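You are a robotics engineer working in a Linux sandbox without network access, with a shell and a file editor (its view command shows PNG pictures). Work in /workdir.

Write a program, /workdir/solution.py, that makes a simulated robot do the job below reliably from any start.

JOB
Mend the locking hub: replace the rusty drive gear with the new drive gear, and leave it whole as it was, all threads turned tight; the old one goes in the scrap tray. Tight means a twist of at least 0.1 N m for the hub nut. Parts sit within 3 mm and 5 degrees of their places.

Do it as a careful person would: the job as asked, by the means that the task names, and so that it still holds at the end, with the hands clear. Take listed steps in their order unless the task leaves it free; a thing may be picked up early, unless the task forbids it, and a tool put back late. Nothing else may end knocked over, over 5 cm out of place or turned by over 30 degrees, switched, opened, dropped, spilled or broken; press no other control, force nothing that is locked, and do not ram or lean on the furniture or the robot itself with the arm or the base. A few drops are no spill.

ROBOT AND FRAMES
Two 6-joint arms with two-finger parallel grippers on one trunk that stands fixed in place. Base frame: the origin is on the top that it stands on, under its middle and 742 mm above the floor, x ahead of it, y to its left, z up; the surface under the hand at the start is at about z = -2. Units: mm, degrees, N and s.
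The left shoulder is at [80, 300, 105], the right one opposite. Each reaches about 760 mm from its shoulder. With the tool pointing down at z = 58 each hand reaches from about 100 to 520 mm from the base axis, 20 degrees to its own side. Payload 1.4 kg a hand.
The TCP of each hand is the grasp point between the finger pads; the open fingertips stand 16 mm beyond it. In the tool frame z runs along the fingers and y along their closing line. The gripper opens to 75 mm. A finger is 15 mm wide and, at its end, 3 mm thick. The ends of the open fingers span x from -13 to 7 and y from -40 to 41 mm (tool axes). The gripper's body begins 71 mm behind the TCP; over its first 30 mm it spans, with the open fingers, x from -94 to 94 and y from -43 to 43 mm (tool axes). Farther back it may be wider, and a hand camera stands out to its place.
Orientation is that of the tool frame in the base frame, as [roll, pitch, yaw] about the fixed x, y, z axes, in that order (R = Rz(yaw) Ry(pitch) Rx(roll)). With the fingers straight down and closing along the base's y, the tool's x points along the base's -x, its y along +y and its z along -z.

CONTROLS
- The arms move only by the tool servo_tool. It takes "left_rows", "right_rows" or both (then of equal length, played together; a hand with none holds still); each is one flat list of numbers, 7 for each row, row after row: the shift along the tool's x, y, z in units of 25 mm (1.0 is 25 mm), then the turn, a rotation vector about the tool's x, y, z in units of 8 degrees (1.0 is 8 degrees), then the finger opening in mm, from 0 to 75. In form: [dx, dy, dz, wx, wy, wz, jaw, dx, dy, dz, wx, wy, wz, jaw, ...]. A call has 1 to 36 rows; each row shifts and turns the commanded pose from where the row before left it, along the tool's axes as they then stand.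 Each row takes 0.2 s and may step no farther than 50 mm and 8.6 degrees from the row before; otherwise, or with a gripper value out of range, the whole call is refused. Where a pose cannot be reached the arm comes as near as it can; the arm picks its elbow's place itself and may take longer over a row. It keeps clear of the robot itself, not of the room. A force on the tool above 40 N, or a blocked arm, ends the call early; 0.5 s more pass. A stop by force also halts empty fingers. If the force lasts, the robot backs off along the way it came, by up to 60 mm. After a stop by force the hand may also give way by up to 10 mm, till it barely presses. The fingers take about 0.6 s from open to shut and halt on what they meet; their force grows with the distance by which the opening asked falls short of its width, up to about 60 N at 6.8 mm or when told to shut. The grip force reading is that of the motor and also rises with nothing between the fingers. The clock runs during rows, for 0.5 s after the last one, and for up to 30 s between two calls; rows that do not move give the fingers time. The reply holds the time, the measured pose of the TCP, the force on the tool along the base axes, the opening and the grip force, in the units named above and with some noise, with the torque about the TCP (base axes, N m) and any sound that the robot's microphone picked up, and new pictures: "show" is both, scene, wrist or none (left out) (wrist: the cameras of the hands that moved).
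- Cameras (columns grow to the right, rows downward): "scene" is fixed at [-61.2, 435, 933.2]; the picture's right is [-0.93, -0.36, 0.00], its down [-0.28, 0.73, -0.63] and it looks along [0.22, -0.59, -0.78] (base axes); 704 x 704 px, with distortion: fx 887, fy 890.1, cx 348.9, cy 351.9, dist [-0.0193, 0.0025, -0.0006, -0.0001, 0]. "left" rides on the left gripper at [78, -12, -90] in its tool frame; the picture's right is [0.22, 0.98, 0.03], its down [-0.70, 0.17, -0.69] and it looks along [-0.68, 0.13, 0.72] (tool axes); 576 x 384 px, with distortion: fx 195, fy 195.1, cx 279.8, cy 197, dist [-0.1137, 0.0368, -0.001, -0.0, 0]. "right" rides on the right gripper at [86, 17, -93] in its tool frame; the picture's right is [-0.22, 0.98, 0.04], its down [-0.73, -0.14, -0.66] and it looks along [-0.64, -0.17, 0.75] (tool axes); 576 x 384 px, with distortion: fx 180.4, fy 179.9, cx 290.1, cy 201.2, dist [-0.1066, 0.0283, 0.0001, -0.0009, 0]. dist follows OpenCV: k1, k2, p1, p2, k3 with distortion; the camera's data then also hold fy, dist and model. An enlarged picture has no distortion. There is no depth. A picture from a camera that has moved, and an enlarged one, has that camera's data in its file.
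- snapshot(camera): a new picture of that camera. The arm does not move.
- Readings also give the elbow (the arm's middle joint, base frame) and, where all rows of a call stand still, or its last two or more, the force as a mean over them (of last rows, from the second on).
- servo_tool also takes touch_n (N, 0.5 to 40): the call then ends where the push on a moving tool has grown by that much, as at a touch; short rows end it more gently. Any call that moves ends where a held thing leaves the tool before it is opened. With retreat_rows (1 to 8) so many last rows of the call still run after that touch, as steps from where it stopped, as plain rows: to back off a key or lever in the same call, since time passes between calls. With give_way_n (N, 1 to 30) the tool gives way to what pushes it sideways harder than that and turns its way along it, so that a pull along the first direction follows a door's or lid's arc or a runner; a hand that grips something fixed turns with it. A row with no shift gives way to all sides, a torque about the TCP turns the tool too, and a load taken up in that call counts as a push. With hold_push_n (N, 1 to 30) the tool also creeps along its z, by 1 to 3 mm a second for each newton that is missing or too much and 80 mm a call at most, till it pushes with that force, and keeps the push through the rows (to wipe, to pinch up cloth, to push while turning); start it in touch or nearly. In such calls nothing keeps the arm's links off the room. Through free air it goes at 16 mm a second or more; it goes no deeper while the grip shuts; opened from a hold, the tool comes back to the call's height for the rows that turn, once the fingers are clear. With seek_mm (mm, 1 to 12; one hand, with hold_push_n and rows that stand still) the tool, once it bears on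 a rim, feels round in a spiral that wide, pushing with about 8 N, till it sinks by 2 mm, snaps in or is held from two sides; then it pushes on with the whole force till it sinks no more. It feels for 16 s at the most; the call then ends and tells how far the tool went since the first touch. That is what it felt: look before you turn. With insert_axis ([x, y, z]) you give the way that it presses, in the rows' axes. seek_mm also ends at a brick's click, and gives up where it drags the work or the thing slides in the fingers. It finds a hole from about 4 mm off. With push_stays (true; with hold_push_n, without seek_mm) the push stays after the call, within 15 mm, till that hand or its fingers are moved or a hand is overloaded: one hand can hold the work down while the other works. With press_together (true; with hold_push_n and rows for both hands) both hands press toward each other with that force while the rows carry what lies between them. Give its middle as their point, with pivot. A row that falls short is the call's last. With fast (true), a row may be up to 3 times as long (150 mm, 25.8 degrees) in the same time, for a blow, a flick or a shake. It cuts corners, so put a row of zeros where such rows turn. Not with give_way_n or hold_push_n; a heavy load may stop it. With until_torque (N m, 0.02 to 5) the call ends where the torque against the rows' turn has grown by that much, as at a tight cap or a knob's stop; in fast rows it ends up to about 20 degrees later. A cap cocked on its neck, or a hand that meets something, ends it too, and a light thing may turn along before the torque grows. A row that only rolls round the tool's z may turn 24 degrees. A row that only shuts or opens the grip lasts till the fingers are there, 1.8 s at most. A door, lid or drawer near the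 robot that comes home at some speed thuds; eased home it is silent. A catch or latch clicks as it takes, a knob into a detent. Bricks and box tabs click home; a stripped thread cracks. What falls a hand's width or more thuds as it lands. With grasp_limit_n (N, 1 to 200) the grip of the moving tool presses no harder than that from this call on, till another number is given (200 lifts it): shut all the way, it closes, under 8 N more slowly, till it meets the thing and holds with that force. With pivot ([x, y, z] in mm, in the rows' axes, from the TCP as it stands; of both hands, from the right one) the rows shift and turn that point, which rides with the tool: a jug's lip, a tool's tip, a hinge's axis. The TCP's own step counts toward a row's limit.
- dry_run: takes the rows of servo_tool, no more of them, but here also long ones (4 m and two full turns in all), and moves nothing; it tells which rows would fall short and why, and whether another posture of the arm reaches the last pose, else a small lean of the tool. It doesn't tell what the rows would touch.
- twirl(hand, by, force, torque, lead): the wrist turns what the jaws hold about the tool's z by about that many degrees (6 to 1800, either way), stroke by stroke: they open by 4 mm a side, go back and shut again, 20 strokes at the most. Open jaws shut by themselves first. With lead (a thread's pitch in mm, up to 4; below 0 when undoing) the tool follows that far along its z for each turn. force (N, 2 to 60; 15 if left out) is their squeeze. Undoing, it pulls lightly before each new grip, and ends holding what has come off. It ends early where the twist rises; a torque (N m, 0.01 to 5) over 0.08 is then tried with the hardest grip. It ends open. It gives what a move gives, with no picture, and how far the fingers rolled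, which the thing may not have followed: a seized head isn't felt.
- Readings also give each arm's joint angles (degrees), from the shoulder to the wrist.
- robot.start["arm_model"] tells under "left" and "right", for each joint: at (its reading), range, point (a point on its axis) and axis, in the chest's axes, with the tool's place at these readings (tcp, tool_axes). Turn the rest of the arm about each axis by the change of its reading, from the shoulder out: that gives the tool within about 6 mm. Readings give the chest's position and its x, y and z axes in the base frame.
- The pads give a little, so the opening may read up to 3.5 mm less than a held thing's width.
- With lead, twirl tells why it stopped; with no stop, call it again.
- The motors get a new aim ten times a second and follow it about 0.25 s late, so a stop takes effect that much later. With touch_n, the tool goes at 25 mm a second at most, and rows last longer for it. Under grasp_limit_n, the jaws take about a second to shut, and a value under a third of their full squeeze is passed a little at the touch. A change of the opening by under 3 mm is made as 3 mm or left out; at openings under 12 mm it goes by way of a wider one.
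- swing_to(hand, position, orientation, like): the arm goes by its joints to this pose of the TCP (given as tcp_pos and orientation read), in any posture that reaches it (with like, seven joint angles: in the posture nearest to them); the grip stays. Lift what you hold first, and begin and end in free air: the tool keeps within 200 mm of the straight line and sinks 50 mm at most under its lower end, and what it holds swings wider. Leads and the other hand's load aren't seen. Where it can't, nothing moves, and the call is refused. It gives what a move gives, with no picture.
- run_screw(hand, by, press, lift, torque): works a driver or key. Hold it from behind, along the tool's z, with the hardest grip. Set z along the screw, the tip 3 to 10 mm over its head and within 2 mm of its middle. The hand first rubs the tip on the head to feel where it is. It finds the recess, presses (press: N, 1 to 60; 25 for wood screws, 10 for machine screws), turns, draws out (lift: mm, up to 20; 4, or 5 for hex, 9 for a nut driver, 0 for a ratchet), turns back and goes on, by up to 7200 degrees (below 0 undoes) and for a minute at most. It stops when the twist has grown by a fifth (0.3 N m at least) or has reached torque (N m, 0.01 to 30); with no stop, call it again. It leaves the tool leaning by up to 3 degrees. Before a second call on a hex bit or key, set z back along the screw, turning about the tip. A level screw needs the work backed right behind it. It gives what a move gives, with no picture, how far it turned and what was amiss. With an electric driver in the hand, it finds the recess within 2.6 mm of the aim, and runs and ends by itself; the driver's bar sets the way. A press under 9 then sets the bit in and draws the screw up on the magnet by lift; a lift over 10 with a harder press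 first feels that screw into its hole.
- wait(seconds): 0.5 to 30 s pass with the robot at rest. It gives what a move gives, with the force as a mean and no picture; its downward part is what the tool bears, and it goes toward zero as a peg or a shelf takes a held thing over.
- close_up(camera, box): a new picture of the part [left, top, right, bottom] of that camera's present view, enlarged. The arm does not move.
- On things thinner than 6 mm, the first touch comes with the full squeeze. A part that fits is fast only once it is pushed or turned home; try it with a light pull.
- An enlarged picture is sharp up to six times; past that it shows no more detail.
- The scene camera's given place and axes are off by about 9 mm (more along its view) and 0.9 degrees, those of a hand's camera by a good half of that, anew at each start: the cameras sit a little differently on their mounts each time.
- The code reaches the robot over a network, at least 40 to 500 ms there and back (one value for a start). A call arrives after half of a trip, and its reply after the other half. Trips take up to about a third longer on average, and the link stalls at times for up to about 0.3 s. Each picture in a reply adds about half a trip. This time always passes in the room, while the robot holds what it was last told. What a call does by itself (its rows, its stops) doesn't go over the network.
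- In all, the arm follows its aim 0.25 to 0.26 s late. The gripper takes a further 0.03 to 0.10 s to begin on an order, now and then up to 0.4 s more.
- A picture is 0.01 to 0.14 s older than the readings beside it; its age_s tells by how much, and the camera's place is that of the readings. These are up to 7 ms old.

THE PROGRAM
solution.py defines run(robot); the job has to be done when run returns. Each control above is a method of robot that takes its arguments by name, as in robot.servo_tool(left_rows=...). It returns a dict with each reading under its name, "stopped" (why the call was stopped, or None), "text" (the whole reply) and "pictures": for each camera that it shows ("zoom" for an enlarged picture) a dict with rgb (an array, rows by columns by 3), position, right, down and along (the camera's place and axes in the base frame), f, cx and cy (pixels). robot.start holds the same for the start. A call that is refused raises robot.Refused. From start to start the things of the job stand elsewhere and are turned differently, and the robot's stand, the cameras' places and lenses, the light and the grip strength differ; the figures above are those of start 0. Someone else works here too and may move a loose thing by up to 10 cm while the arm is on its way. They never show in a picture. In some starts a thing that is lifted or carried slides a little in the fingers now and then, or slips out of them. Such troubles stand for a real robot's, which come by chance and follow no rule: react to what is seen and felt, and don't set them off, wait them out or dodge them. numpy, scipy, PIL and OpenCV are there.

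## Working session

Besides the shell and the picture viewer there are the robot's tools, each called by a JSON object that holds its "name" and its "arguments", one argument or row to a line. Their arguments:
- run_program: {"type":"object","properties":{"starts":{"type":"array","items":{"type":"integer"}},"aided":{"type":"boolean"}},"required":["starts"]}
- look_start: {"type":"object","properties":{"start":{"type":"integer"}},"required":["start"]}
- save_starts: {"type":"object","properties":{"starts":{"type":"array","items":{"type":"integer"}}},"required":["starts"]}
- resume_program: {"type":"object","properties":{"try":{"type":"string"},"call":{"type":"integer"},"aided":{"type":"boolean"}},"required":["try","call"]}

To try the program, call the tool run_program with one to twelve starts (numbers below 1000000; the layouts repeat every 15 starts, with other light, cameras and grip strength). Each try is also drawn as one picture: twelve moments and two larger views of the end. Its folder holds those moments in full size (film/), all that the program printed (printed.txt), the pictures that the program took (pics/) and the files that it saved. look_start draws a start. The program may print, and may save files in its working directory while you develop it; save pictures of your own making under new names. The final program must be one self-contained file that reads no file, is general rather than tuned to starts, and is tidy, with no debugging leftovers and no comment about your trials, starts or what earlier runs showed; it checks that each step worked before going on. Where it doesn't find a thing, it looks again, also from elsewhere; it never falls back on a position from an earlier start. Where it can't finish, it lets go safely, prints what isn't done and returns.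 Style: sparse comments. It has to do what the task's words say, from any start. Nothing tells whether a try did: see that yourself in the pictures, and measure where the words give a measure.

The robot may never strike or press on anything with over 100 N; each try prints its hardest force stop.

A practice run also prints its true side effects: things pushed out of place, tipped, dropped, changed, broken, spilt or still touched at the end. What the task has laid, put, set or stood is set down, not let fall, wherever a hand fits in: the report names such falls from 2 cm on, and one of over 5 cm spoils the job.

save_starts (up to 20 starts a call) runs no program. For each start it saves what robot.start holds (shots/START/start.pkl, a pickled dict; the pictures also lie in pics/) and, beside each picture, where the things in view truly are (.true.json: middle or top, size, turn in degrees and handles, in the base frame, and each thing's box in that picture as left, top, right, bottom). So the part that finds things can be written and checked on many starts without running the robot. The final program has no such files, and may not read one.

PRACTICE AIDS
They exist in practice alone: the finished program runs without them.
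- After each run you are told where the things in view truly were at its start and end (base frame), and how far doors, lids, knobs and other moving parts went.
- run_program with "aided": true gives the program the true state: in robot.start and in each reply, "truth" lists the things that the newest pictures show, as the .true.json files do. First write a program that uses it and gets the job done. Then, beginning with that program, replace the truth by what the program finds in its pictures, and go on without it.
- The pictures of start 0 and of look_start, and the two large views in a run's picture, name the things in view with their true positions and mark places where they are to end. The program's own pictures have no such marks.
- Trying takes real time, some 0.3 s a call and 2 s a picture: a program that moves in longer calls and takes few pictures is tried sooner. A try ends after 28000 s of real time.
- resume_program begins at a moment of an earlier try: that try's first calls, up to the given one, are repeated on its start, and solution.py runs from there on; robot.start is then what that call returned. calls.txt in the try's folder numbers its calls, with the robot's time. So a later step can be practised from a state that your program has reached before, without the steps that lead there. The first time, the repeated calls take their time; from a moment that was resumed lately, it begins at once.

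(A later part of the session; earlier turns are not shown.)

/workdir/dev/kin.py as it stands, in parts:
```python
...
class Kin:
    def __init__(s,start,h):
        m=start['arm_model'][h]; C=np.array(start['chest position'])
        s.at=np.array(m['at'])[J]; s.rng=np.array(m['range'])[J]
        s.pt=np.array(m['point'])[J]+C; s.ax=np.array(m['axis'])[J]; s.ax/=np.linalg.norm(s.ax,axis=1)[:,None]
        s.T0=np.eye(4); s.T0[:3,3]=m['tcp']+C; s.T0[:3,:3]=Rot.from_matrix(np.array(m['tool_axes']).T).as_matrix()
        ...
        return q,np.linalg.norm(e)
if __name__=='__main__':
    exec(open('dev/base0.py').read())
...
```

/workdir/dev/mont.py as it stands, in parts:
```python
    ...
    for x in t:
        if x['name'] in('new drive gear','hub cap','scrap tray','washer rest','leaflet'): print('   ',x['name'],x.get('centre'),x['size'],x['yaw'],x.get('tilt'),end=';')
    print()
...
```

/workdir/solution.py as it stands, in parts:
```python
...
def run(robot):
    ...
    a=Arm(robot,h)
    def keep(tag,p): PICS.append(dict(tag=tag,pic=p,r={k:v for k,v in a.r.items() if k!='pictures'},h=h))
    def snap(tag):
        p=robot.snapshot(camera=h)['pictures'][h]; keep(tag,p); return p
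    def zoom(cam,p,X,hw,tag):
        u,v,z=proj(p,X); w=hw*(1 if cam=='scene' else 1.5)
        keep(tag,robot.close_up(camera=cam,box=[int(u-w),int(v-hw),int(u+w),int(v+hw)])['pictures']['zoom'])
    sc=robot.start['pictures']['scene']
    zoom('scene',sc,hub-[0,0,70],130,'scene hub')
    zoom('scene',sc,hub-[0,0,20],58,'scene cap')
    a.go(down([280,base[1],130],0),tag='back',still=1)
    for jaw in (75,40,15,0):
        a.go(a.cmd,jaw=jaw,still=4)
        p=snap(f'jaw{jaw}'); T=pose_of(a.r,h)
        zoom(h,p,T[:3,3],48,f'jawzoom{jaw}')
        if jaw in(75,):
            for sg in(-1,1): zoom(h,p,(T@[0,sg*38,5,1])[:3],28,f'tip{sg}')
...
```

View /workdir/dev/t.png

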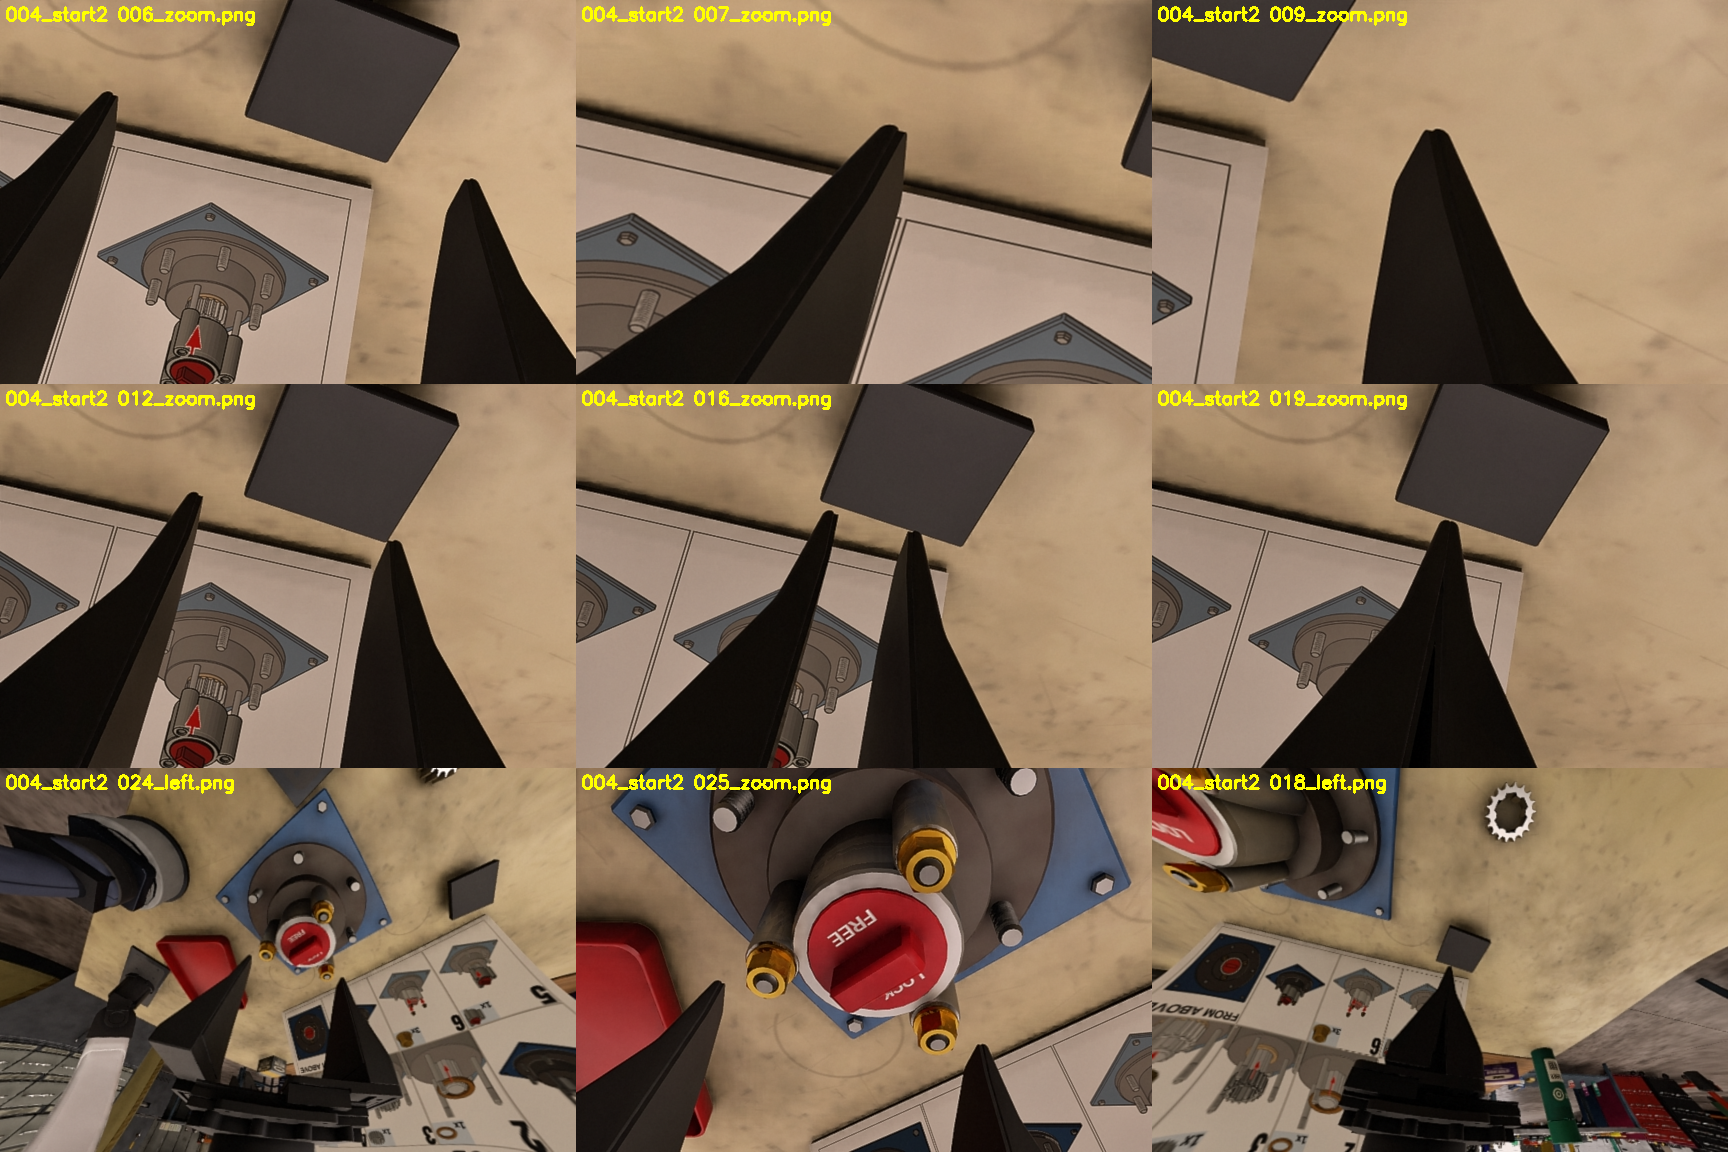

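View /workdir/dev/t2.png

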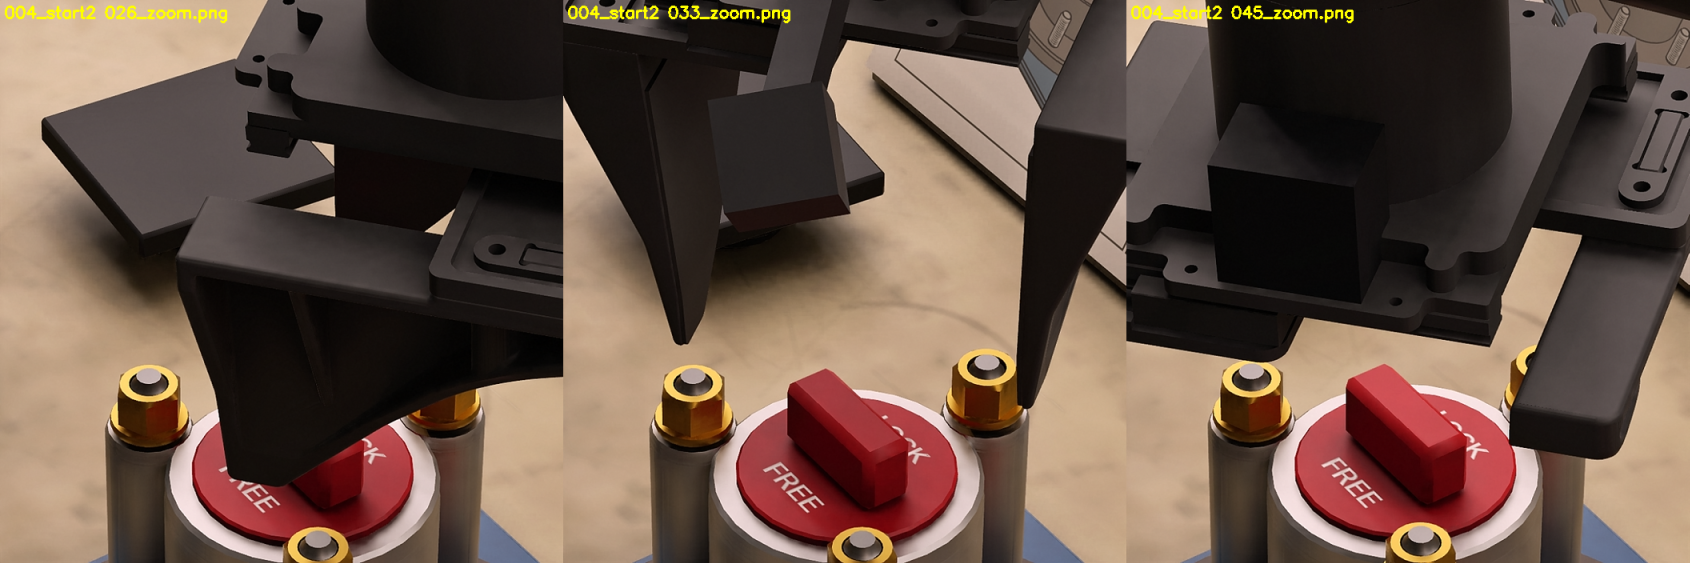

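```bash
cd /workdir && cat > dev/vis.py <<'E'
import numpy as np, cv2, pickle
from scipy.spatial.transform import Rotation as Rot
np.set_printoptions(precision=2,suppress=True,linewidth=170)

def rot(w):
    return cv2.Rodrigues(np.radians(np.asarray(w, float)))[0]
def rotvec(R):
    return Rot.from_matrix(R).as_rotvec(degrees=True)
def frame(p=(0,0,0), w=(0,0,0)):
    T=np.eye(4); T[:3,:3]=rot(w); T[:3,3]=p; return T
def apply(T,P):
    return np.asarray(P,float)@T[:3,:3].T+T[:3,3]
inv=np.linalg.inv

class View:
    def __init__(s,pic):
        s.rgb=np.ascontiguousarray(pic['rgb'])
        s.img=cv2.GaussianBlur(s.rgb.astype(np.float32),(0,0),0.7)
        s.h,s.w=s.rgb.shape[:2]
        s.f=np.array([pic['f'],pic.get('fy',pic['f'])]); s.c=np.array([pic['cx'],pic['cy']])
        s.dist=np.array(pic.get('dist',np.zeros(5)),float)
        s.T=np.eye(4); s.T[:3,3]=pic['position']
        s.T[:3,:3]=Rot.from_matrix(np.array([pic['right'],pic['down'],pic['along']]).T).as_matrix()
    def project(s,P):
        z=np.maximum(P[...,2],1e-3); x,y=P[...,0]/z,P[...,1]/z
        k1,k2,p1,p2,_=s.dist; r2=x*x+y*y; g=1+k1*r2+k2*r2*r2
        return np.stack([x*g+2*p1*x*y+p2*(r2+2*x*x),y*g+p1*(r2+2*y*y)+2*p2*x*y],-1)*s.f+s.c
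    def rays(s,uv):
        t=(np.asarray(uv,float)-s.c)/s.f; P=np.concatenate([t,np.ones(t.shape[:-1]+(1,))],-1)
        for _ in range(12):
            r2=(P[...,:2]**2).sum(-1,keepdims=True)
            P[...,:2]+=(t-(s.project(P)-s.c)/s.f)/np.maximum(1+3*s.dist[0]*r2+5*s.dist[1]*r2*r2,.8)
        return P
    def sample(s,uv,img=None):
        m=np.clip(uv,-1e4,1e4).astype(np.float32)
        return cv2.remap(s.img if img is None else img,m[...,0],m[...,1],cv2.INTER_LINEAR,borderMode=cv2.BORDER_REPLICATE)
    def inside(s,uv,m=3):
        return (uv[...,0]>m)&(uv[...,0]<s.w-1-m)&(uv[...,1]>m)&(uv[...,1]<s.h-1-m)
    def edges(s,uv,n,reach):
        """offset along n to best edge, strength"""
        L=int(np.ceil(2*reach))+2; o=np.arange(-L,L+.1,.5)
        t=np.stack([-n[:,1],n[:,0]],1)
        line=uv[:,None]+o[None,:,None]*n[:,None]
        c=sum(s.sample(line+k*t[:,None]) for k in(-1,0,1))/3
        g=np.linalg.norm(c[:,4:]-c[:,:-4],axis=2)/np.sqrt(c[:,2:-2].mean(2)+30)
        g0=np.linalg.norm(c[:,4:]-c[:,:-4],axis=2)
        o=o[2:-2]
        peak=(g0[:,1:-1]>=g0[:,:-2])&(g0[:,1:-1]>g0[:,2:])
        sc=peak*np.sqrt(g[:,1:-1])*np.exp(-.5*(o[1:-1]/reach)**2)*(g[:,1:-1]>.7)
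        k=sc.argmax(1)+1; i=np.arange(len(uv))
        a,b,d=g0[i,k-1],g0[i,k],g0[i,k+1]
        off=o[k]+.5*np.clip(.5*(a-d)/np.minimum(a-2*b+d,-1e-6),-1,1)
        return off,g[i,k]*(sc[i,k-1]>0)

def line(a,b,n):
    a,b=np.asarray(a,float),np.asarray(b,float)
    P=a+(b-a)*((np.arange(n)+.5)/n)[:,None]
    return np.c_[P,np.tile((b-a)/np.linalg.norm(b-a),(n,1))]
def ring(c,r,z,n):
    a=(np.arange(n)+.5)*2*np.pi/n; o=np.zeros(n)
    return np.c_[c[0]+r*np.cos(a),c[1]+r*np.sin(a),o+z,-np.sin(a),np.cos(a),o]
def polygon(c,r,z,sides,n,phase=0):
    """r: distance of the sides"""
    a=np.radians(phase)+(np.arange(sides+1)-.5)*2*np.pi/sides; R=r/np.cos(np.pi/sides)
    V=np.c_[c[0]+R*np.cos(a),c[1]+R*np.sin(a),np.full(sides+1,z)]
    return np.vstack([line(V[i],V[i+1],n) for i in range(sides)])
def outline(loop,profile,eye):
    """edges of a convex stack that stand against the background; profile bottom to top [(r,z)]. returns E, keep"""
    E=[loop(r,z) for r,z in profile]; out=np.c_[E[0][:,4],-E[0][:,3]]
    front=[np.zeros(len(out),bool)]
    for i,e in enumerate(E):
        dr,dz=np.subtract(profile[i+1],profile[i]) if i+1<len(E) else (-1,0)
        d=eye-e[:,:3]
        front.append((d[:,:2]*out).sum(1)*dz-d[:,2]*dr>0)
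    return np.vstack(E),np.concatenate([front[i]!=front[i+1] for i in range(len(E))])
def flanks(c,r,z0,z1,eye,n):
    d=eye[:2]-c; a=np.arctan2(d[1],d[0]); b=np.arccos(min(r/np.linalg.norm(d),1))
    return np.vstack([line([c[0]+r*np.cos(t),c[1]+r*np.sin(t),z0],[c[0]+r*np.cos(t),c[1]+r*np.sin(t),z1],n) for t in(a-b,a+b)])
def hidden(P,eye,posts):
    """posts: (x,y,r,z0,z1)"""
    d=eye-P; hid=np.zeros(len(P),bool); dz=np.where(abs(d[:,2])<1e-6,1e-6,d[:,2])
    for x,y,r,z0,z1 in posts:
        ta,tb=(z0-P[:,2])/dz,(z1-P[:,2])/dz
        t0,t1=np.maximum(np.minimum(ta,tb),0),np.minimum(np.maximum(ta,tb),1)
        q=P[:,:2]-(x,y); t=np.clip(-(q*d[:,:2]).sum(1)/((d[:,:2]**2).sum(1)+1e-9),t0,t1)
        hid|=(t1>t0)&(np.linalg.norm(q+t[:,None]*d[:,:2],axis=1)<r)
    return hid
def polar(r,a): return np.array([r*np.cos(np.radians(a)),r*np.sin(np.radians(a))])
def normals(v,T,E):
    P=apply(T,E[:,:3]); uv=v.project(P); t=v.project(P+.05*E[:,3:6]@T[:3,:3].T)-uv
    t/=np.linalg.norm(t,axis=1,keepdims=True)+1e-12
    return uv,np.c_[t[:,1],-t[:,0]]
def draw(v,uvs,k=2,crop=None,cols=((0,255,0),(255,0,255),(255,255,0)),gain=1):
    im=cv2.resize(np.clip(v.rgb[...,::-1]*float(gain),0,255).astype(np.uint8),None,fx=k,fy=k,interpolation=cv2.INTER_CUBIC)
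    for uv,col in zip(uvs,cols):
        for p in uv:
            if abs(p).max()<3000: cv2.circle(im,tuple(int(x) for x in np.round(((p+.5)*k-.5)*16)),18,col,-1,cv2.LINE_AA,4)
    if crop is not None: im=im[int(crop[1]*k):int(crop[3]*k),int(crop[0]*k):int(crop[2]*k)]
    return im
E
cat > dev/t1.py <<'E'
from vis import *
from scipy.optimize import least_squares
import json
# hand-picked points in 002_start2/003_zoom (tile coords /0.9)
j=json.load(open('../runs/002_start2/pics/003_zoom.json')); j['rgb']=cv2.imread('../runs/002_start2/pics/003_zoom.png')[...,::-1]
v=View(j)
def t(x,y): return np.array([(x-1267.2)/.9,y/.9])
s=1.035; H=frame([198.7,119.7,-5],[0,0,-4]); H[:3,:3]*=s
tips=[t(1655,136),t(1488,145),t(1584,237)]
bolts={135:t(1296,335),225:t(1518,591),315:t(1860,411)}
ws={150:t(1402,317),210:t(1497,421),270:t(1677,411),330:t(1745,300)}
def res(x):
    T=frame(w=x[:3])@inv(v.T)@H
    r=[v.project(apply(T,[*polar(37,120*i),117.5]))-tips[i] for i in range(3)]
    r+=[v.project(apply(T,[*polar(x[3],a),x[4]]))-u for a,u in bolts.items()]
    r+=[v.project(apply(T,[*polar(x[5],a),x[6]]))-u for a,u in ws.items()]
    return np.concatenate(r)
o=least_squares(res,[0,0,0,110,10,68,42]);print(o.x,o.fun)
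T=frame(w=o.x[:3])@inv(v.T)@H
E=np.vstack([polygon((0,0),90,6,4,30),ring((0,0),80,18,80),ring((0,0),48,55,60),ring((0,0),29,105,40),ring((0,0),24,108,40)])
cv2.imwrite('t.png',draw(v,[v.project(apply(T,E[:,:3]))],2,gain=1.5))
E
cd dev; python3 t1.py
```

```text
[  0.6    0.14   0.32 116.33   9.9   68.31  45.99] [-0.    0.36  0.49 -0.8   1.41  0.53 -1.11 -0.28  0.76  0.43 -1.25 -0.22 -0.49  0.13  0.76  0.15  0.11  0.41 -0.62 -0.72]
```

View /workdir/dev/t.png

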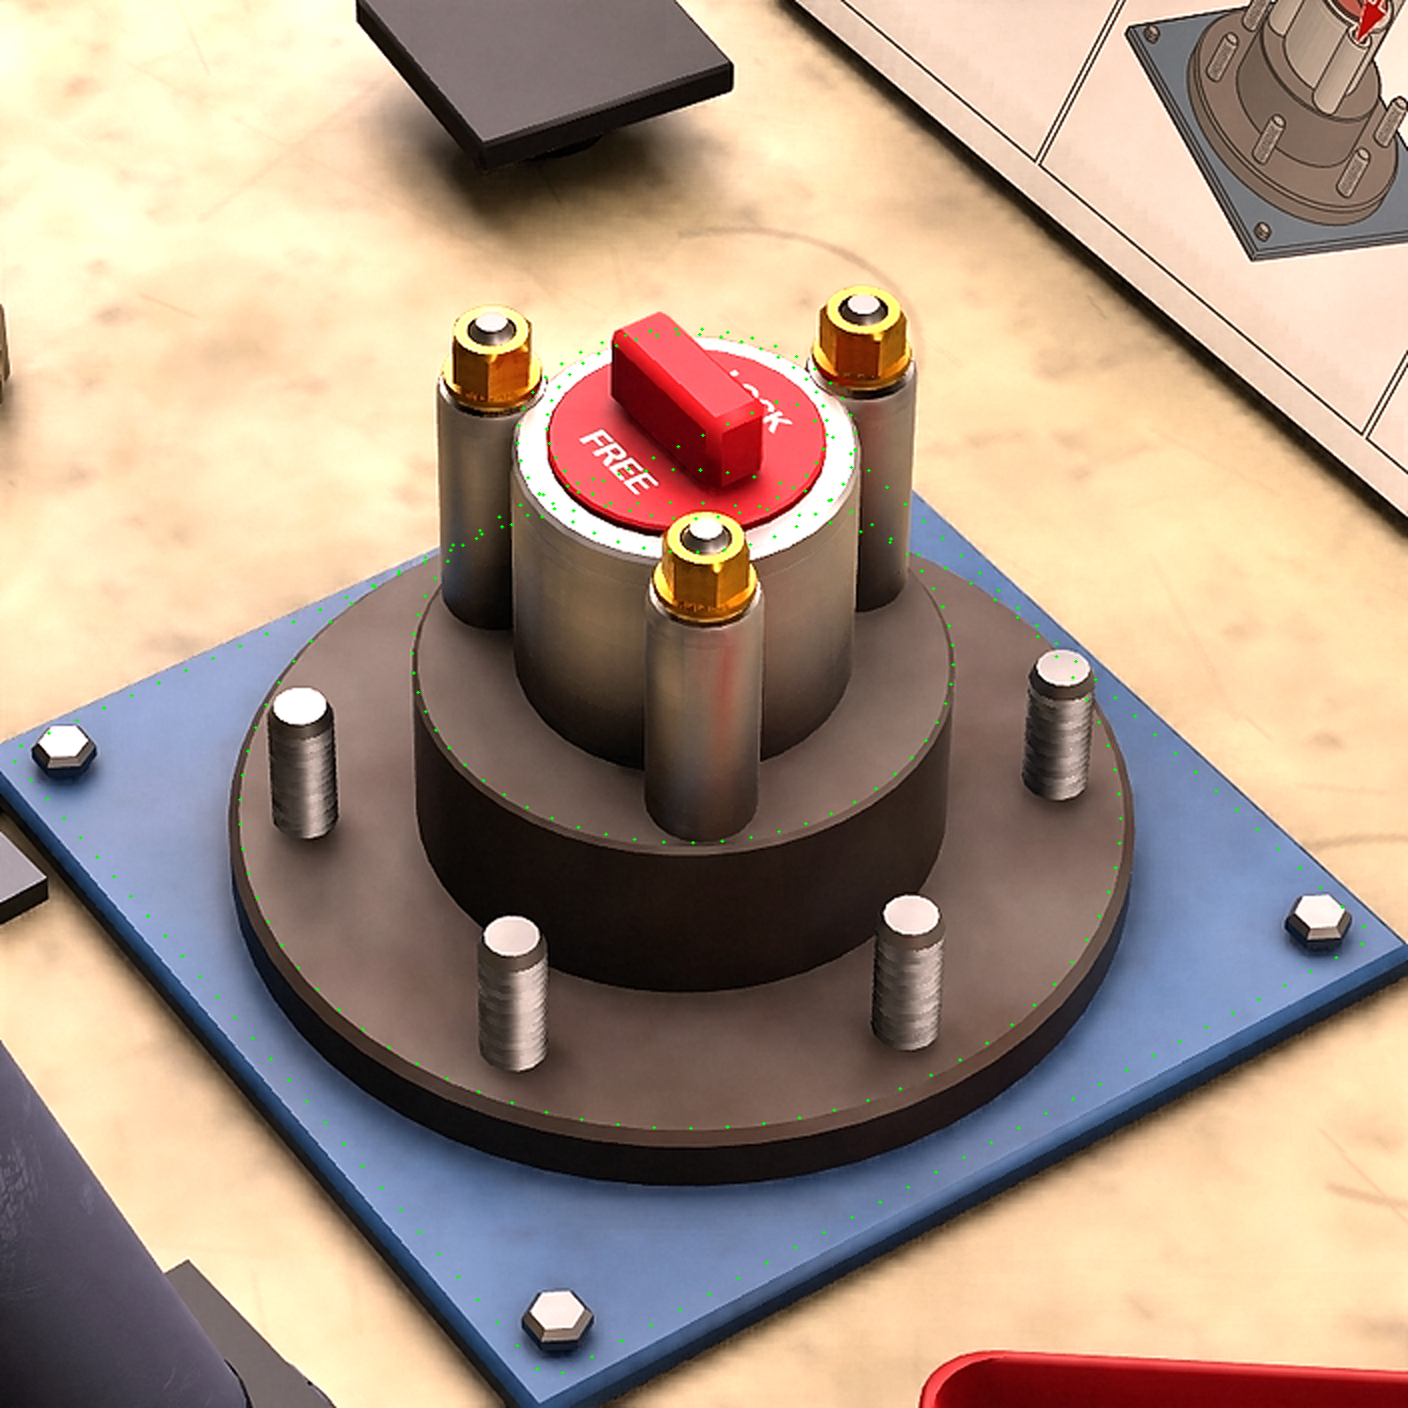

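```bash
cd /workdir/dev && cat > fithub.py <<'E'
from vis import *
import scipy.linalg
G=dict(pl=94,plz=6,plc=1.2,dr=82,dz=18,dc=1.8,br=49,bz=55,bc=1,boltr=116.3,boltz=10,bolts=3.6,wr=68.3,wz=46,ws=4.8,tz=117.5,ts=2.7,dial=24.6,dialz=106.5,capr=31,capz=104,capc=1.5)
def hub_edges(g,eye,cap=True):
    O=np.zeros(2); parts=[]
    def add(kind,E,keep=None): parts.append((E,np.ones(len(E),bool) if keep is None else keep,np.full(len(E),kind)))
    add(0,*outline(lambda r,z:polygon(O,r,z,4,30),[(g['pl']-g['plc'],0),(g['pl'],g['plc']),(g['pl'],g['plz']-g['plc']),(g['pl']-g['plc'],g['plz'])],eye))
    add(1,*outline(lambda r,z:ring(O,r,z,100),[(g['dr']-g['dc'],g['plz']),(g['dr'],g['plz']+g['dc']),(g['dr'],g['dz']-g['dc']),(g['dr']-g['dc'],g['dz'])],eye))
    add(2,ring(O,g['br'],g['bz']-g['bc'],60))
    for a in range(45,360,90): add(3,polygon(polar(g['boltr'],a),g['bolts'],g['boltz'],6,2,0))
    for a in range(30,360,60): add(4,ring(polar(g['wr'],a),g['ws'],g['wz'],16))
    for a in range(0,360,120): add(5,ring(polar(37,a),g['ts'],g['tz'],16))
    E,keep,kind=[np.concatenate(x) for x in zip(*parts)]
    posts=[(0,0,81,8,16),(0,0,48,18,53.5)]+[(*polar(68.3,a),6.5,18,44) for a in range(30,360,60)]
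    if cap: posts+=[(0,0,32,55,106),(0,0,17,106,124)]+[(*polar(37,a),11,55,115) for a in range(0,360,120)]
    return E,keep&~hidden(E[:,:3],eye,posts),kind
def blueness(v):
    r,g,b=cv2.split(cv2.GaussianBlur(v.img,(0,0),1)); return (.7*b+.3*g-r)/(b+r+20)
def jac(v,T,P,n):
    Pc=apply(T,P); u0=v.project(Pc); cols=[]
    for k in range(6):
        d=np.zeros(6);d[k]=1e-3
        cols.append(((v.project(apply(frame(d[:3],d[3:]),Pc))-u0)*n).sum(1)/1e-3)
    return np.array(cols).T
def coarse(v,T,g):
    m=(blueness(v)>.12).astype(np.float32); m=cv2.GaussianBlur(m,(0,0),1.5)
    z=v.f[0]/190 if v.f[0]<1500 else 2
    for reach in (30,30,20,15,10,6,4):
        reach*=z
        E,keep,kind=hub_edges(g,inv(T)[:3,3]); k=keep&(kind<2); E=E[k]; sg=np.where(kind[k]==0,1,-1)
        uv,n=normals(v,T,E); o=np.arange(-reach,reach+1.); c=v.sample(uv[:,None]+o[None,:,None]*n[:,None],m)
        gr=np.gradient(c,axis=1)*sg[:,None]*np.exp(-.5*(o/reach)**2); i=gr.argmax(1); ok=(gr.max(1)>.08)&v.inside(uv); off=o[i]
        J=jac(v,T,E[:,:3],n)[ok]; off=off[ok]; x=np.zeros(6)
        for it in range(5):
            w=1/(1+((off-J@x)/(reach/4))**2)/reach**2*4
            x=np.linalg.solve(J.T*w@J+np.diag([1/4**2]*3+[1/3**2]*3),J.T*w@off)
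        T=frame(x[:3],x[3:])@T
    return T
def fine(v,T,g,reaches=(3,2,1.5,1)):
    for reach in reaches:
        E,keep,kind=hub_edges(g,inv(T)[:3,3]); E=E[keep]
        uv,n=normals(v,T,E); off,st=v.edges(uv,n,reach); ok=(st>1)&v.inside(uv)
        J=jac(v,T,E[:,:3],n)[ok]; off=off[ok]; x=np.zeros(6)
        for it in range(5):
            w=1/(1+((off-J@x)/(reach/2))**2)**2
            x=np.linalg.solve(J.T*w@J+np.diag([1/2**2]*3+[1/1**2]*3),J.T*w@off)
        T=frame(x[:3],x[3:])@T
    return T,np.mean(abs(off-J@x)<.7),ok.sum()
def truth_hub(tr):
    nuts=np.array([t['centre'] for t in tr if t['name']=='hub nut']); cap=[t for t in tr if t['name']=='hub cap'][0]
    s=np.mean(np.array(cap['size'])/[84,77,68]); z=[t for t in tr if t['name']=='scrap tray'][0]['foot_top_z'][0]
    return frame([*nuts.mean(0)[:2],z],[0,0,cap['yaw']+90]),s
if __name__=='__main__':
    V=[]
    for st in (0,2,3,10):
        d=pickle.load(open(f'../runs/004_start{st}/data.pkl','rb')); H,s=truth_hub(d['start']['truth']); H=H@np.diag([s,s,s,1]); print(st,s)
        for p in d['pics']:
            if p['tag'].startswith(('view','zoom','scene hub')):
                v=View(p['pic'])
                if not p['tag'].startswith('zoom'): T=coarse(v,inv(v.T)@H,G)
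                T,q,n=fine(v,T,G,(4,3,2,1.5,1)); V.append([st,p,v,T])
                if q<.6: print(p['tag'],q,n)
    names=[k for k in G if k not in('dial','dialz','capr','capz','capc','bc','tz')]
    for it in range(5):
        A=np.eye(len(names))*.1; b=np.zeros(len(names)); stats={}
        for e in V:
            st,p,v,T=e
            eye=inv(T)[:3,3]; E,keep,kind=hub_edges(G,eye); uv,n=normals(v,T,E); off,sg=v.edges(uv,n,1.5); ok=keep&(sg>1)&v.inside(uv)
            J=jac(v,T,E[:,:3],n)[ok]
            Jg=np.array([((v.project(apply(T,hub_edges({**G,k:G[k]+.01},eye)[0][:,:3]))-uv)*n).sum(1)/.01 for k in names]).T[ok]
            off=off[ok]; w=1/(1+(off/.6)**2)**2*(1 if p['tag'].startswith('view') else 3)
            if not p['tag'].startswith('scene'):
                for k in range(6): stats.setdefault((p['tag'][:4],k),[]).extend(off[kind[ok]==k])
            Pm=np.linalg.inv(J.T*w@J+1e-3*np.eye(6)); C=Jg.T*w@J
            A+=Jg.T*w@Jg-C@Pm@C.T; b+=Jg.T*w@off-C@Pm@(J.T*w@off)
        x=np.linalg.solve(A,b)*1.5
        for k,dx in zip(names,x): G[k]+=dx
        for e in V: e[3]=fine(e[2],e[3],G,(1.5,1))[0]
        print({k:round(float(x),2) for k,x in G.items() if k in names})
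    for k,o in stats.items(): print(k,len(o),np.round([np.median(o),1.48*np.median(abs(np.array(o)-np.median(o)))],2))
    pickle.dump((G,[(st,{k:x for k,x in p.items() if k!='pic'},v.T,T) for st,p,v,T in V]),open('hubfit.pkl','wb'))
    ims=[]
    for st,p,v,T in V:
        if (st,p['tag']) in((0,'view0'),(3,'zoom2'),(10,'view6'),(2,'zoom6')):
            E,keep,kind=hub_edges(G,inv(T)[:3,3]); ims.append(draw(v,[normals(v,T,E[keep])[0]],1.6))
    cv2.imwrite('t.png',np.vstack([np.hstack(ims[:2]),np.hstack(ims[2:])]))
E
time python3 fithub.py
```

```text
0 0.9521050844580256
scene hub 0.5962566844919787 374
view0 0.5780821917808219 365
zoom0 0.5147058823529411 204
view6 0.580110497237569 362
zoom6 0.4975124378109453 201
view9 0.5063829787234042 235
view10 0.5227272727272727 132
view11 0.5210084033613446 238
view12 0.47244094488188976 254
view13 0.4889867841409692 227
view14 0.5511811023622047 127
view15 0.5 126
view16 0.42857142857142855 210
view17 0.41732283464566927 254
view18 0.5777777777777777 360
2 1.030366692131398
view0 0.5633802816901409 355
zoom0 0.4873096446700508 197
view2 0.5934718100890207 337
zoom2 0.5942857142857143 175
view4 0.5487465181058496 359
view7 0.559322033898305 354
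view9 0.5467032967032966 364
view10 0.5368098159509203 326
view11 0.5378151260504201 357
view13 0.5126760563380282 355
view14 0.5285714285714286 350
view15 0.5069637883008357 359
view17 0.5884146341463414 328
view18 0.5238095238095238 357
3 1.0742933537051185
scene hub 0.49337748344370863 302
view0 0.49421965317919075 346
zoom0 0.4936708860759494 158
view1 0.5993975903614458 332
view2 0.4915254237288136 295
zoom2 0.4838709677419355 124
view4 0.5 344
view6 0.48823529411764705 340
zoom6 0.5142857142857142 140
view7 0.5290697674418605 344
view8 0.5598802395209581 334
view9 0.4813753581661891 349
view10 0.4625 320
view11 0.5171428571428571 350
view13 0.5131195335276968 343
view14 0.5487012987012987 308
view15 0.4811594202898551 345
view16 0.5296296296296297 270
view17 0.5197368421052632 304
view18 0.5029239766081871 342
10 1.0263984381631441
scene hub 0.5424836601307189 306
view1 0.5433333333333333 300
zoom2 0.5775862068965517 116
view3 0.5261437908496732 306
view6 0.5993975903614458 332
zoom6 0.536 125
view12 0.5925925925925926 216
view16 0.488 125
{'pl': 93.73, 'plz': 7.47, 'plc': 1.77, 'dr': 81.84, 'dz': 17.13, 'dc': 0.49, 'br': 48.79, 'bz': 54.91, 'boltr': 115.95, 'boltz': 10.93, 'bolts': 3.67, 'wr': 68.05, 'wz': 46.41, 'ws': 4.71, 'ts': 2.68}
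{'pl': 93.59, 'plz': 8.39, 'plc': 2.17, 'dr': 81.81, 'dz': 16.19, 'dc': -0.61, 'br': 48.62, 'bz': 54.8, 'boltr': 115.78, 'boltz': 11.48, 'bolts': 3.75, 'wr': 67.92, 'wz': 46.54, 'ws': 4.66, 'ts': 2.67}
{'pl': 93.56, 'plz': 8.02, 'plc': 1.65, 'dr': 82.06, 'dz': 16.14, 'dc': -0.3, 'br': 48.49, 'bz': 54.25, 'boltr': 115.87, 'boltz': 11.57, 'bolts': 3.8, 'wr': 67.98, 'wz': 46.47, 'ws': 4.64, 'ts': 2.65}
{'pl': 93.36, 'plz': 8.2, 'plc': 1.38, 'dr': 82.12, 'dz': 16.51, 'dc': -0.05, 'br': 48.32, 'bz': 53.99, 'boltr': 115.89, 'boltz': 11.75, 'bolts': 3.85, 'wr': 67.99, 'wz': 46.49, 'ws': 4.64, 'ts': 2.64}
{'pl': 93.09, 'plz': 8.8, 'plc': 1.44, 'dr': 82.03, 'dz': 16.8, 'dc': 0.04, 'br': 48.15, 'bz': 53.94, 'boltr': 115.81, 'boltz': 12.0, 'bolts': 3.87, 'wr': 67.91, 'wz': 46.64, 'ws': 4.64, 'ts': 2.63}
('view', 0) 6576 [-0.03  0.74]
('view', 1) 8955 [-0.07  0.47]
('view', 2) 2015 [0.4  1.17]
('view', 3) 2799 [0.06 0.52]
('view', 4) 4528 [0.08 0.54]
('view', 5) 3462 [0.05 0.88]
('zoom', 0) 559 [-0.02  0.43]
('zoom', 1) 403 [0.11 0.37]
('zoom', 2) 170 [0.41 1.44]
('zoom', 3) 272 [-0.24  0.86]
('zoom', 4) 359 [-0.12  1.09]
('zoom', 5) 474 [-0.11  0.98]
real	0m34.791s
user	0m34.186s
sys	0m0.497s
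```

View /workdir/dev/t.png

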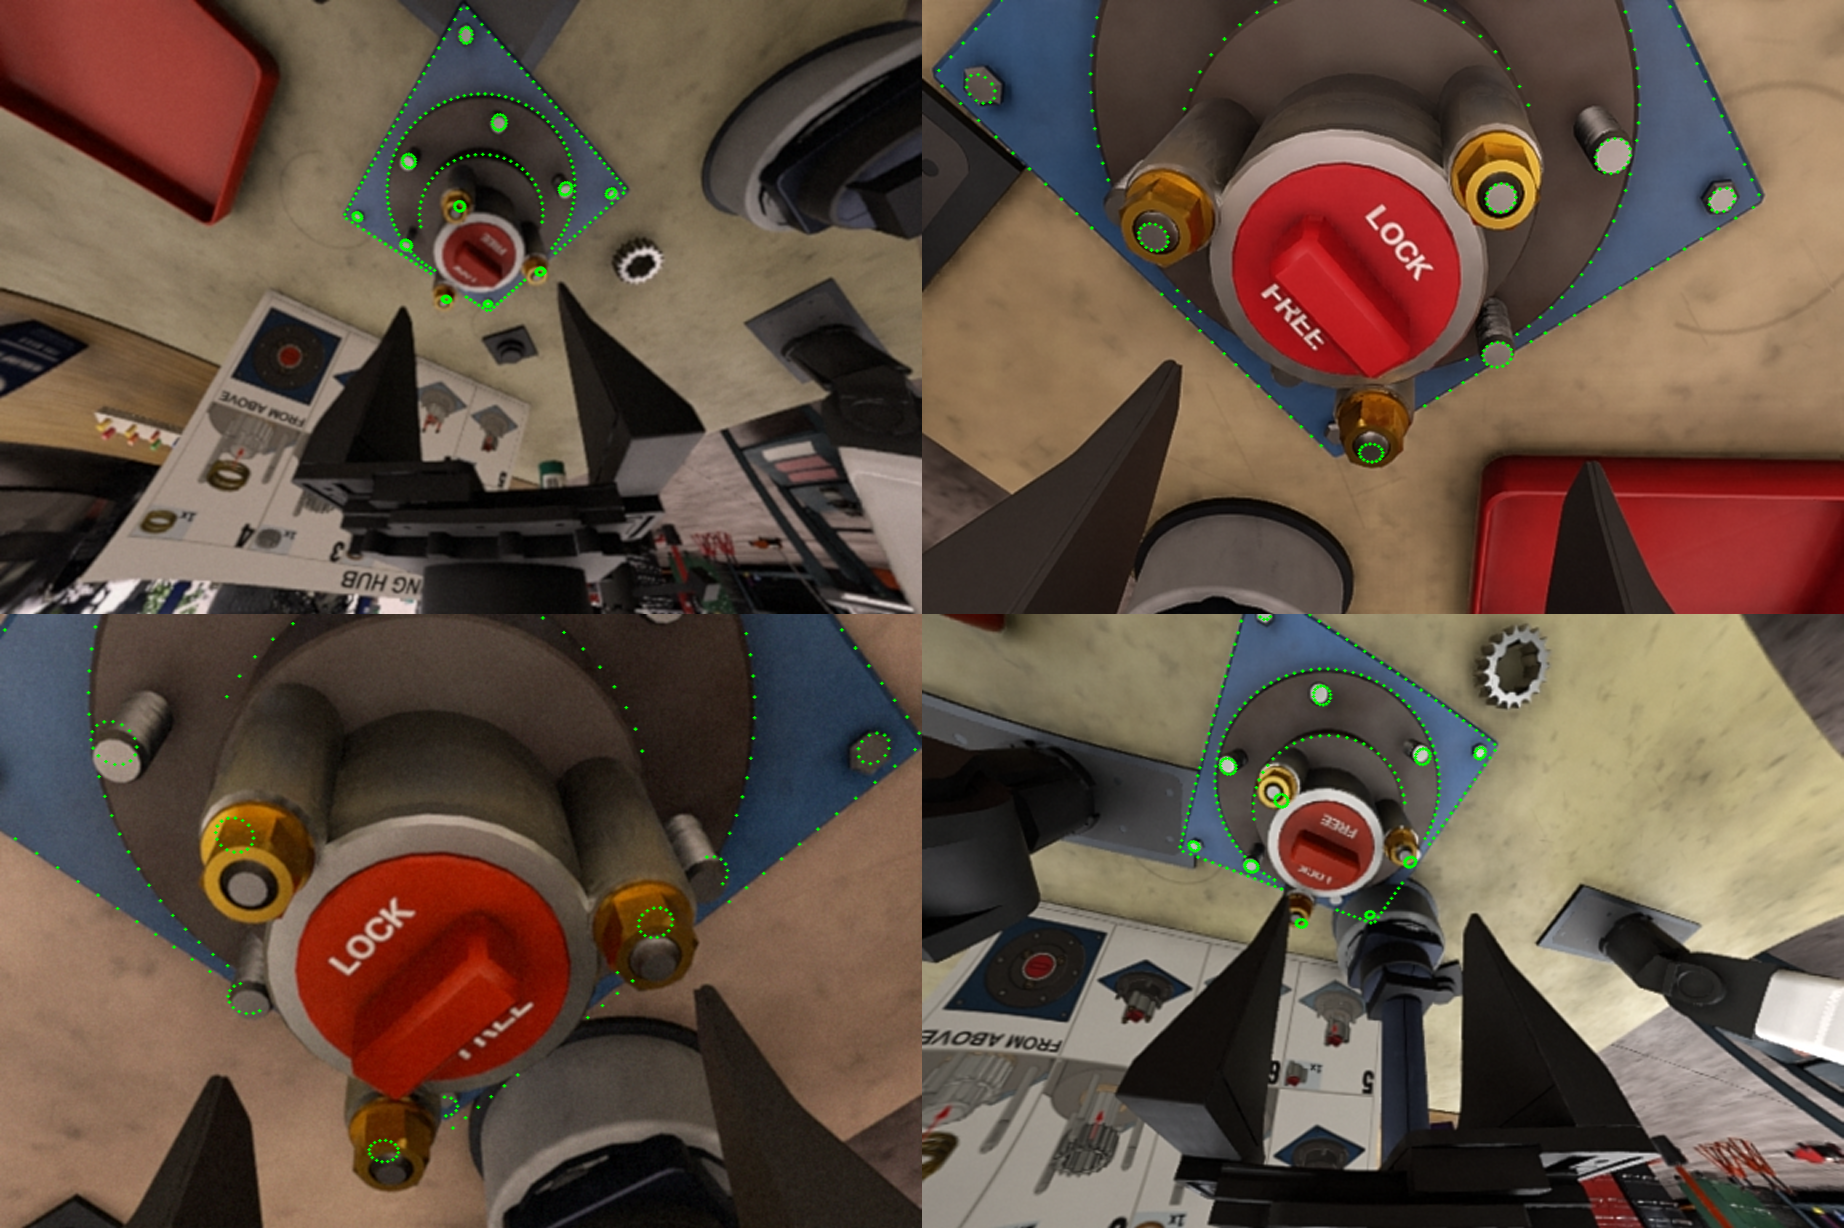

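```bash
cd /workdir/dev && python3 - <<'E'
s=open('fithub.py').read()
s=s.replace("    E,keep,kind=[np.concatenate(x) for x in zip(*parts)]","    add(6,ring(O,g['dial'],g['dialz'],48))\n    E,keep,kind=[np.concatenate(x) for x in zip(*parts)]")
s=s.replace("(0,0,32,55,106),(0,0,17,106,124)]","(0,0,32,55,104)]+[(0,y,7.5,106,124) for y in(-12,0,12)]")
s=s.replace("k=keep&(kind<2); E=E[k]; sg=np.where(kind[k]==0,1,-1)","k=keep&((kind<2)|(kind==6)); E=E[k]; sg=np.where(kind[k]==1,-1,1)")
s=s.replace("        gr=np.gradient","        c=np.where((kind[k]==6)[:,None],v.sample(uv[:,None]+o[None,:,None]*n[:,None],mr),c)\n        gr=np.gradient")
s=s.replace("    z=v.f[0]/190","    r_,g_,b_=cv2.split(v.img); mr=cv2.GaussianBlur(((r_-g_)/(r_+g_+20)>.4).astype(np.float32),(0,0),1.5)\n    z=v.f[0]/190")
s=s.replace("('dial','dialz','capr'","('plc','dc','capr'").replace("plz=6,plc=1.2","plz=7,plc=1.5").replace("dc=1.8","dc=1.5")
s=s.replace("if q<.6: print(p['tag'],q,n)","if q<.5: print(p['tag'],round(q,2),n,end='; ')")
s=s.replace("*1.5\n","\n")
s=s.replace("(0,'view0')","(0,'view10')")
open('fithub.py','w').write(s)
E
time python3 fithub.py
```

```text
0 0.9521050844580256
zoom0 0.49 196; zoom6 0.5 225; view12 0.4 315; view17 0.44 276; 2 1.030366692131398
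3 1.0742933537051185
scene hub 0.4 260; zoom0 0.47 203; 10 1.0263984381631441
{'pl': 94.2, 'plz': 6.77, 'dr': 82.0, 'dz': 17.92, 'br': 48.9, 'bz': 55.02, 'boltr': 116.25, 'boltz': 10.16, 'bolts': 3.65, 'wr': 68.22, 'wz': 45.95, 'ws': 4.73, 'ts': 2.7, 'dial': 24.59, 'dialz': 106.43}
{'pl': 94.51, 'plz': 6.42, 'dr': 81.98, 'dz': 17.93, 'br': 48.84, 'bz': 54.98, 'boltr': 116.24, 'boltz': 10.3, 'bolts': 3.7, 'wr': 68.16, 'wz': 46.0, 'ws': 4.69, 'ts': 2.7, 'dial': 24.59, 'dialz': 106.39}
{'pl': 94.7, 'plz': 6.23, 'dr': 81.96, 'dz': 17.97, 'br': 48.76, 'bz': 54.94, 'boltr': 116.23, 'boltz': 10.46, 'bolts': 3.74, 'wr': 68.1, 'wz': 46.1, 'ws': 4.67, 'ts': 2.7, 'dial': 24.58, 'dialz': 106.37}
{'pl': 94.83, 'plz': 6.1, 'dr': 81.95, 'dz': 17.99, 'br': 48.64, 'bz': 54.88, 'boltr': 116.23, 'boltz': 10.6, 'bolts': 3.78, 'wr': 68.05, 'wz': 46.21, 'ws': 4.65, 'ts': 2.69, 'dial': 24.57, 'dialz': 106.34}
{'pl': 94.91, 'plz': 6.02, 'dr': 81.95, 'dz': 18.0, 'br': 48.51, 'bz': 54.83, 'boltr': 116.19, 'boltz': 10.77, 'bolts': 3.8, 'wr': 68.0, 'wz': 46.31, 'ws': 4.65, 'ts': 2.69, 'dial': 24.54, 'dialz': 106.28}
('view', 0) 6836 [-0.04  0.18]
('view', 1) 5082 [-0.03  0.23]
('view', 2) 2118 [0.86 0.8 ]
('view', 3) 2847 [0.03 0.47]
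('view', 4) 4832 [0.09 0.28]
('view', 5) 3598 [0.06 0.85]
('zoom', 0) 510 [-0.03  0.19]
('zoom', 1) 370 [0.05 0.18]
('zoom', 2) 248 [1.31 1.04]
('zoom', 3) 256 [-0.52  1.03]
('zoom', 4) 451 [-0.08  0.23]
('zoom', 5) 545 [-0.05  0.28]
real	0m39.397s
user	0m38.754s
sys	0m0.362s
```

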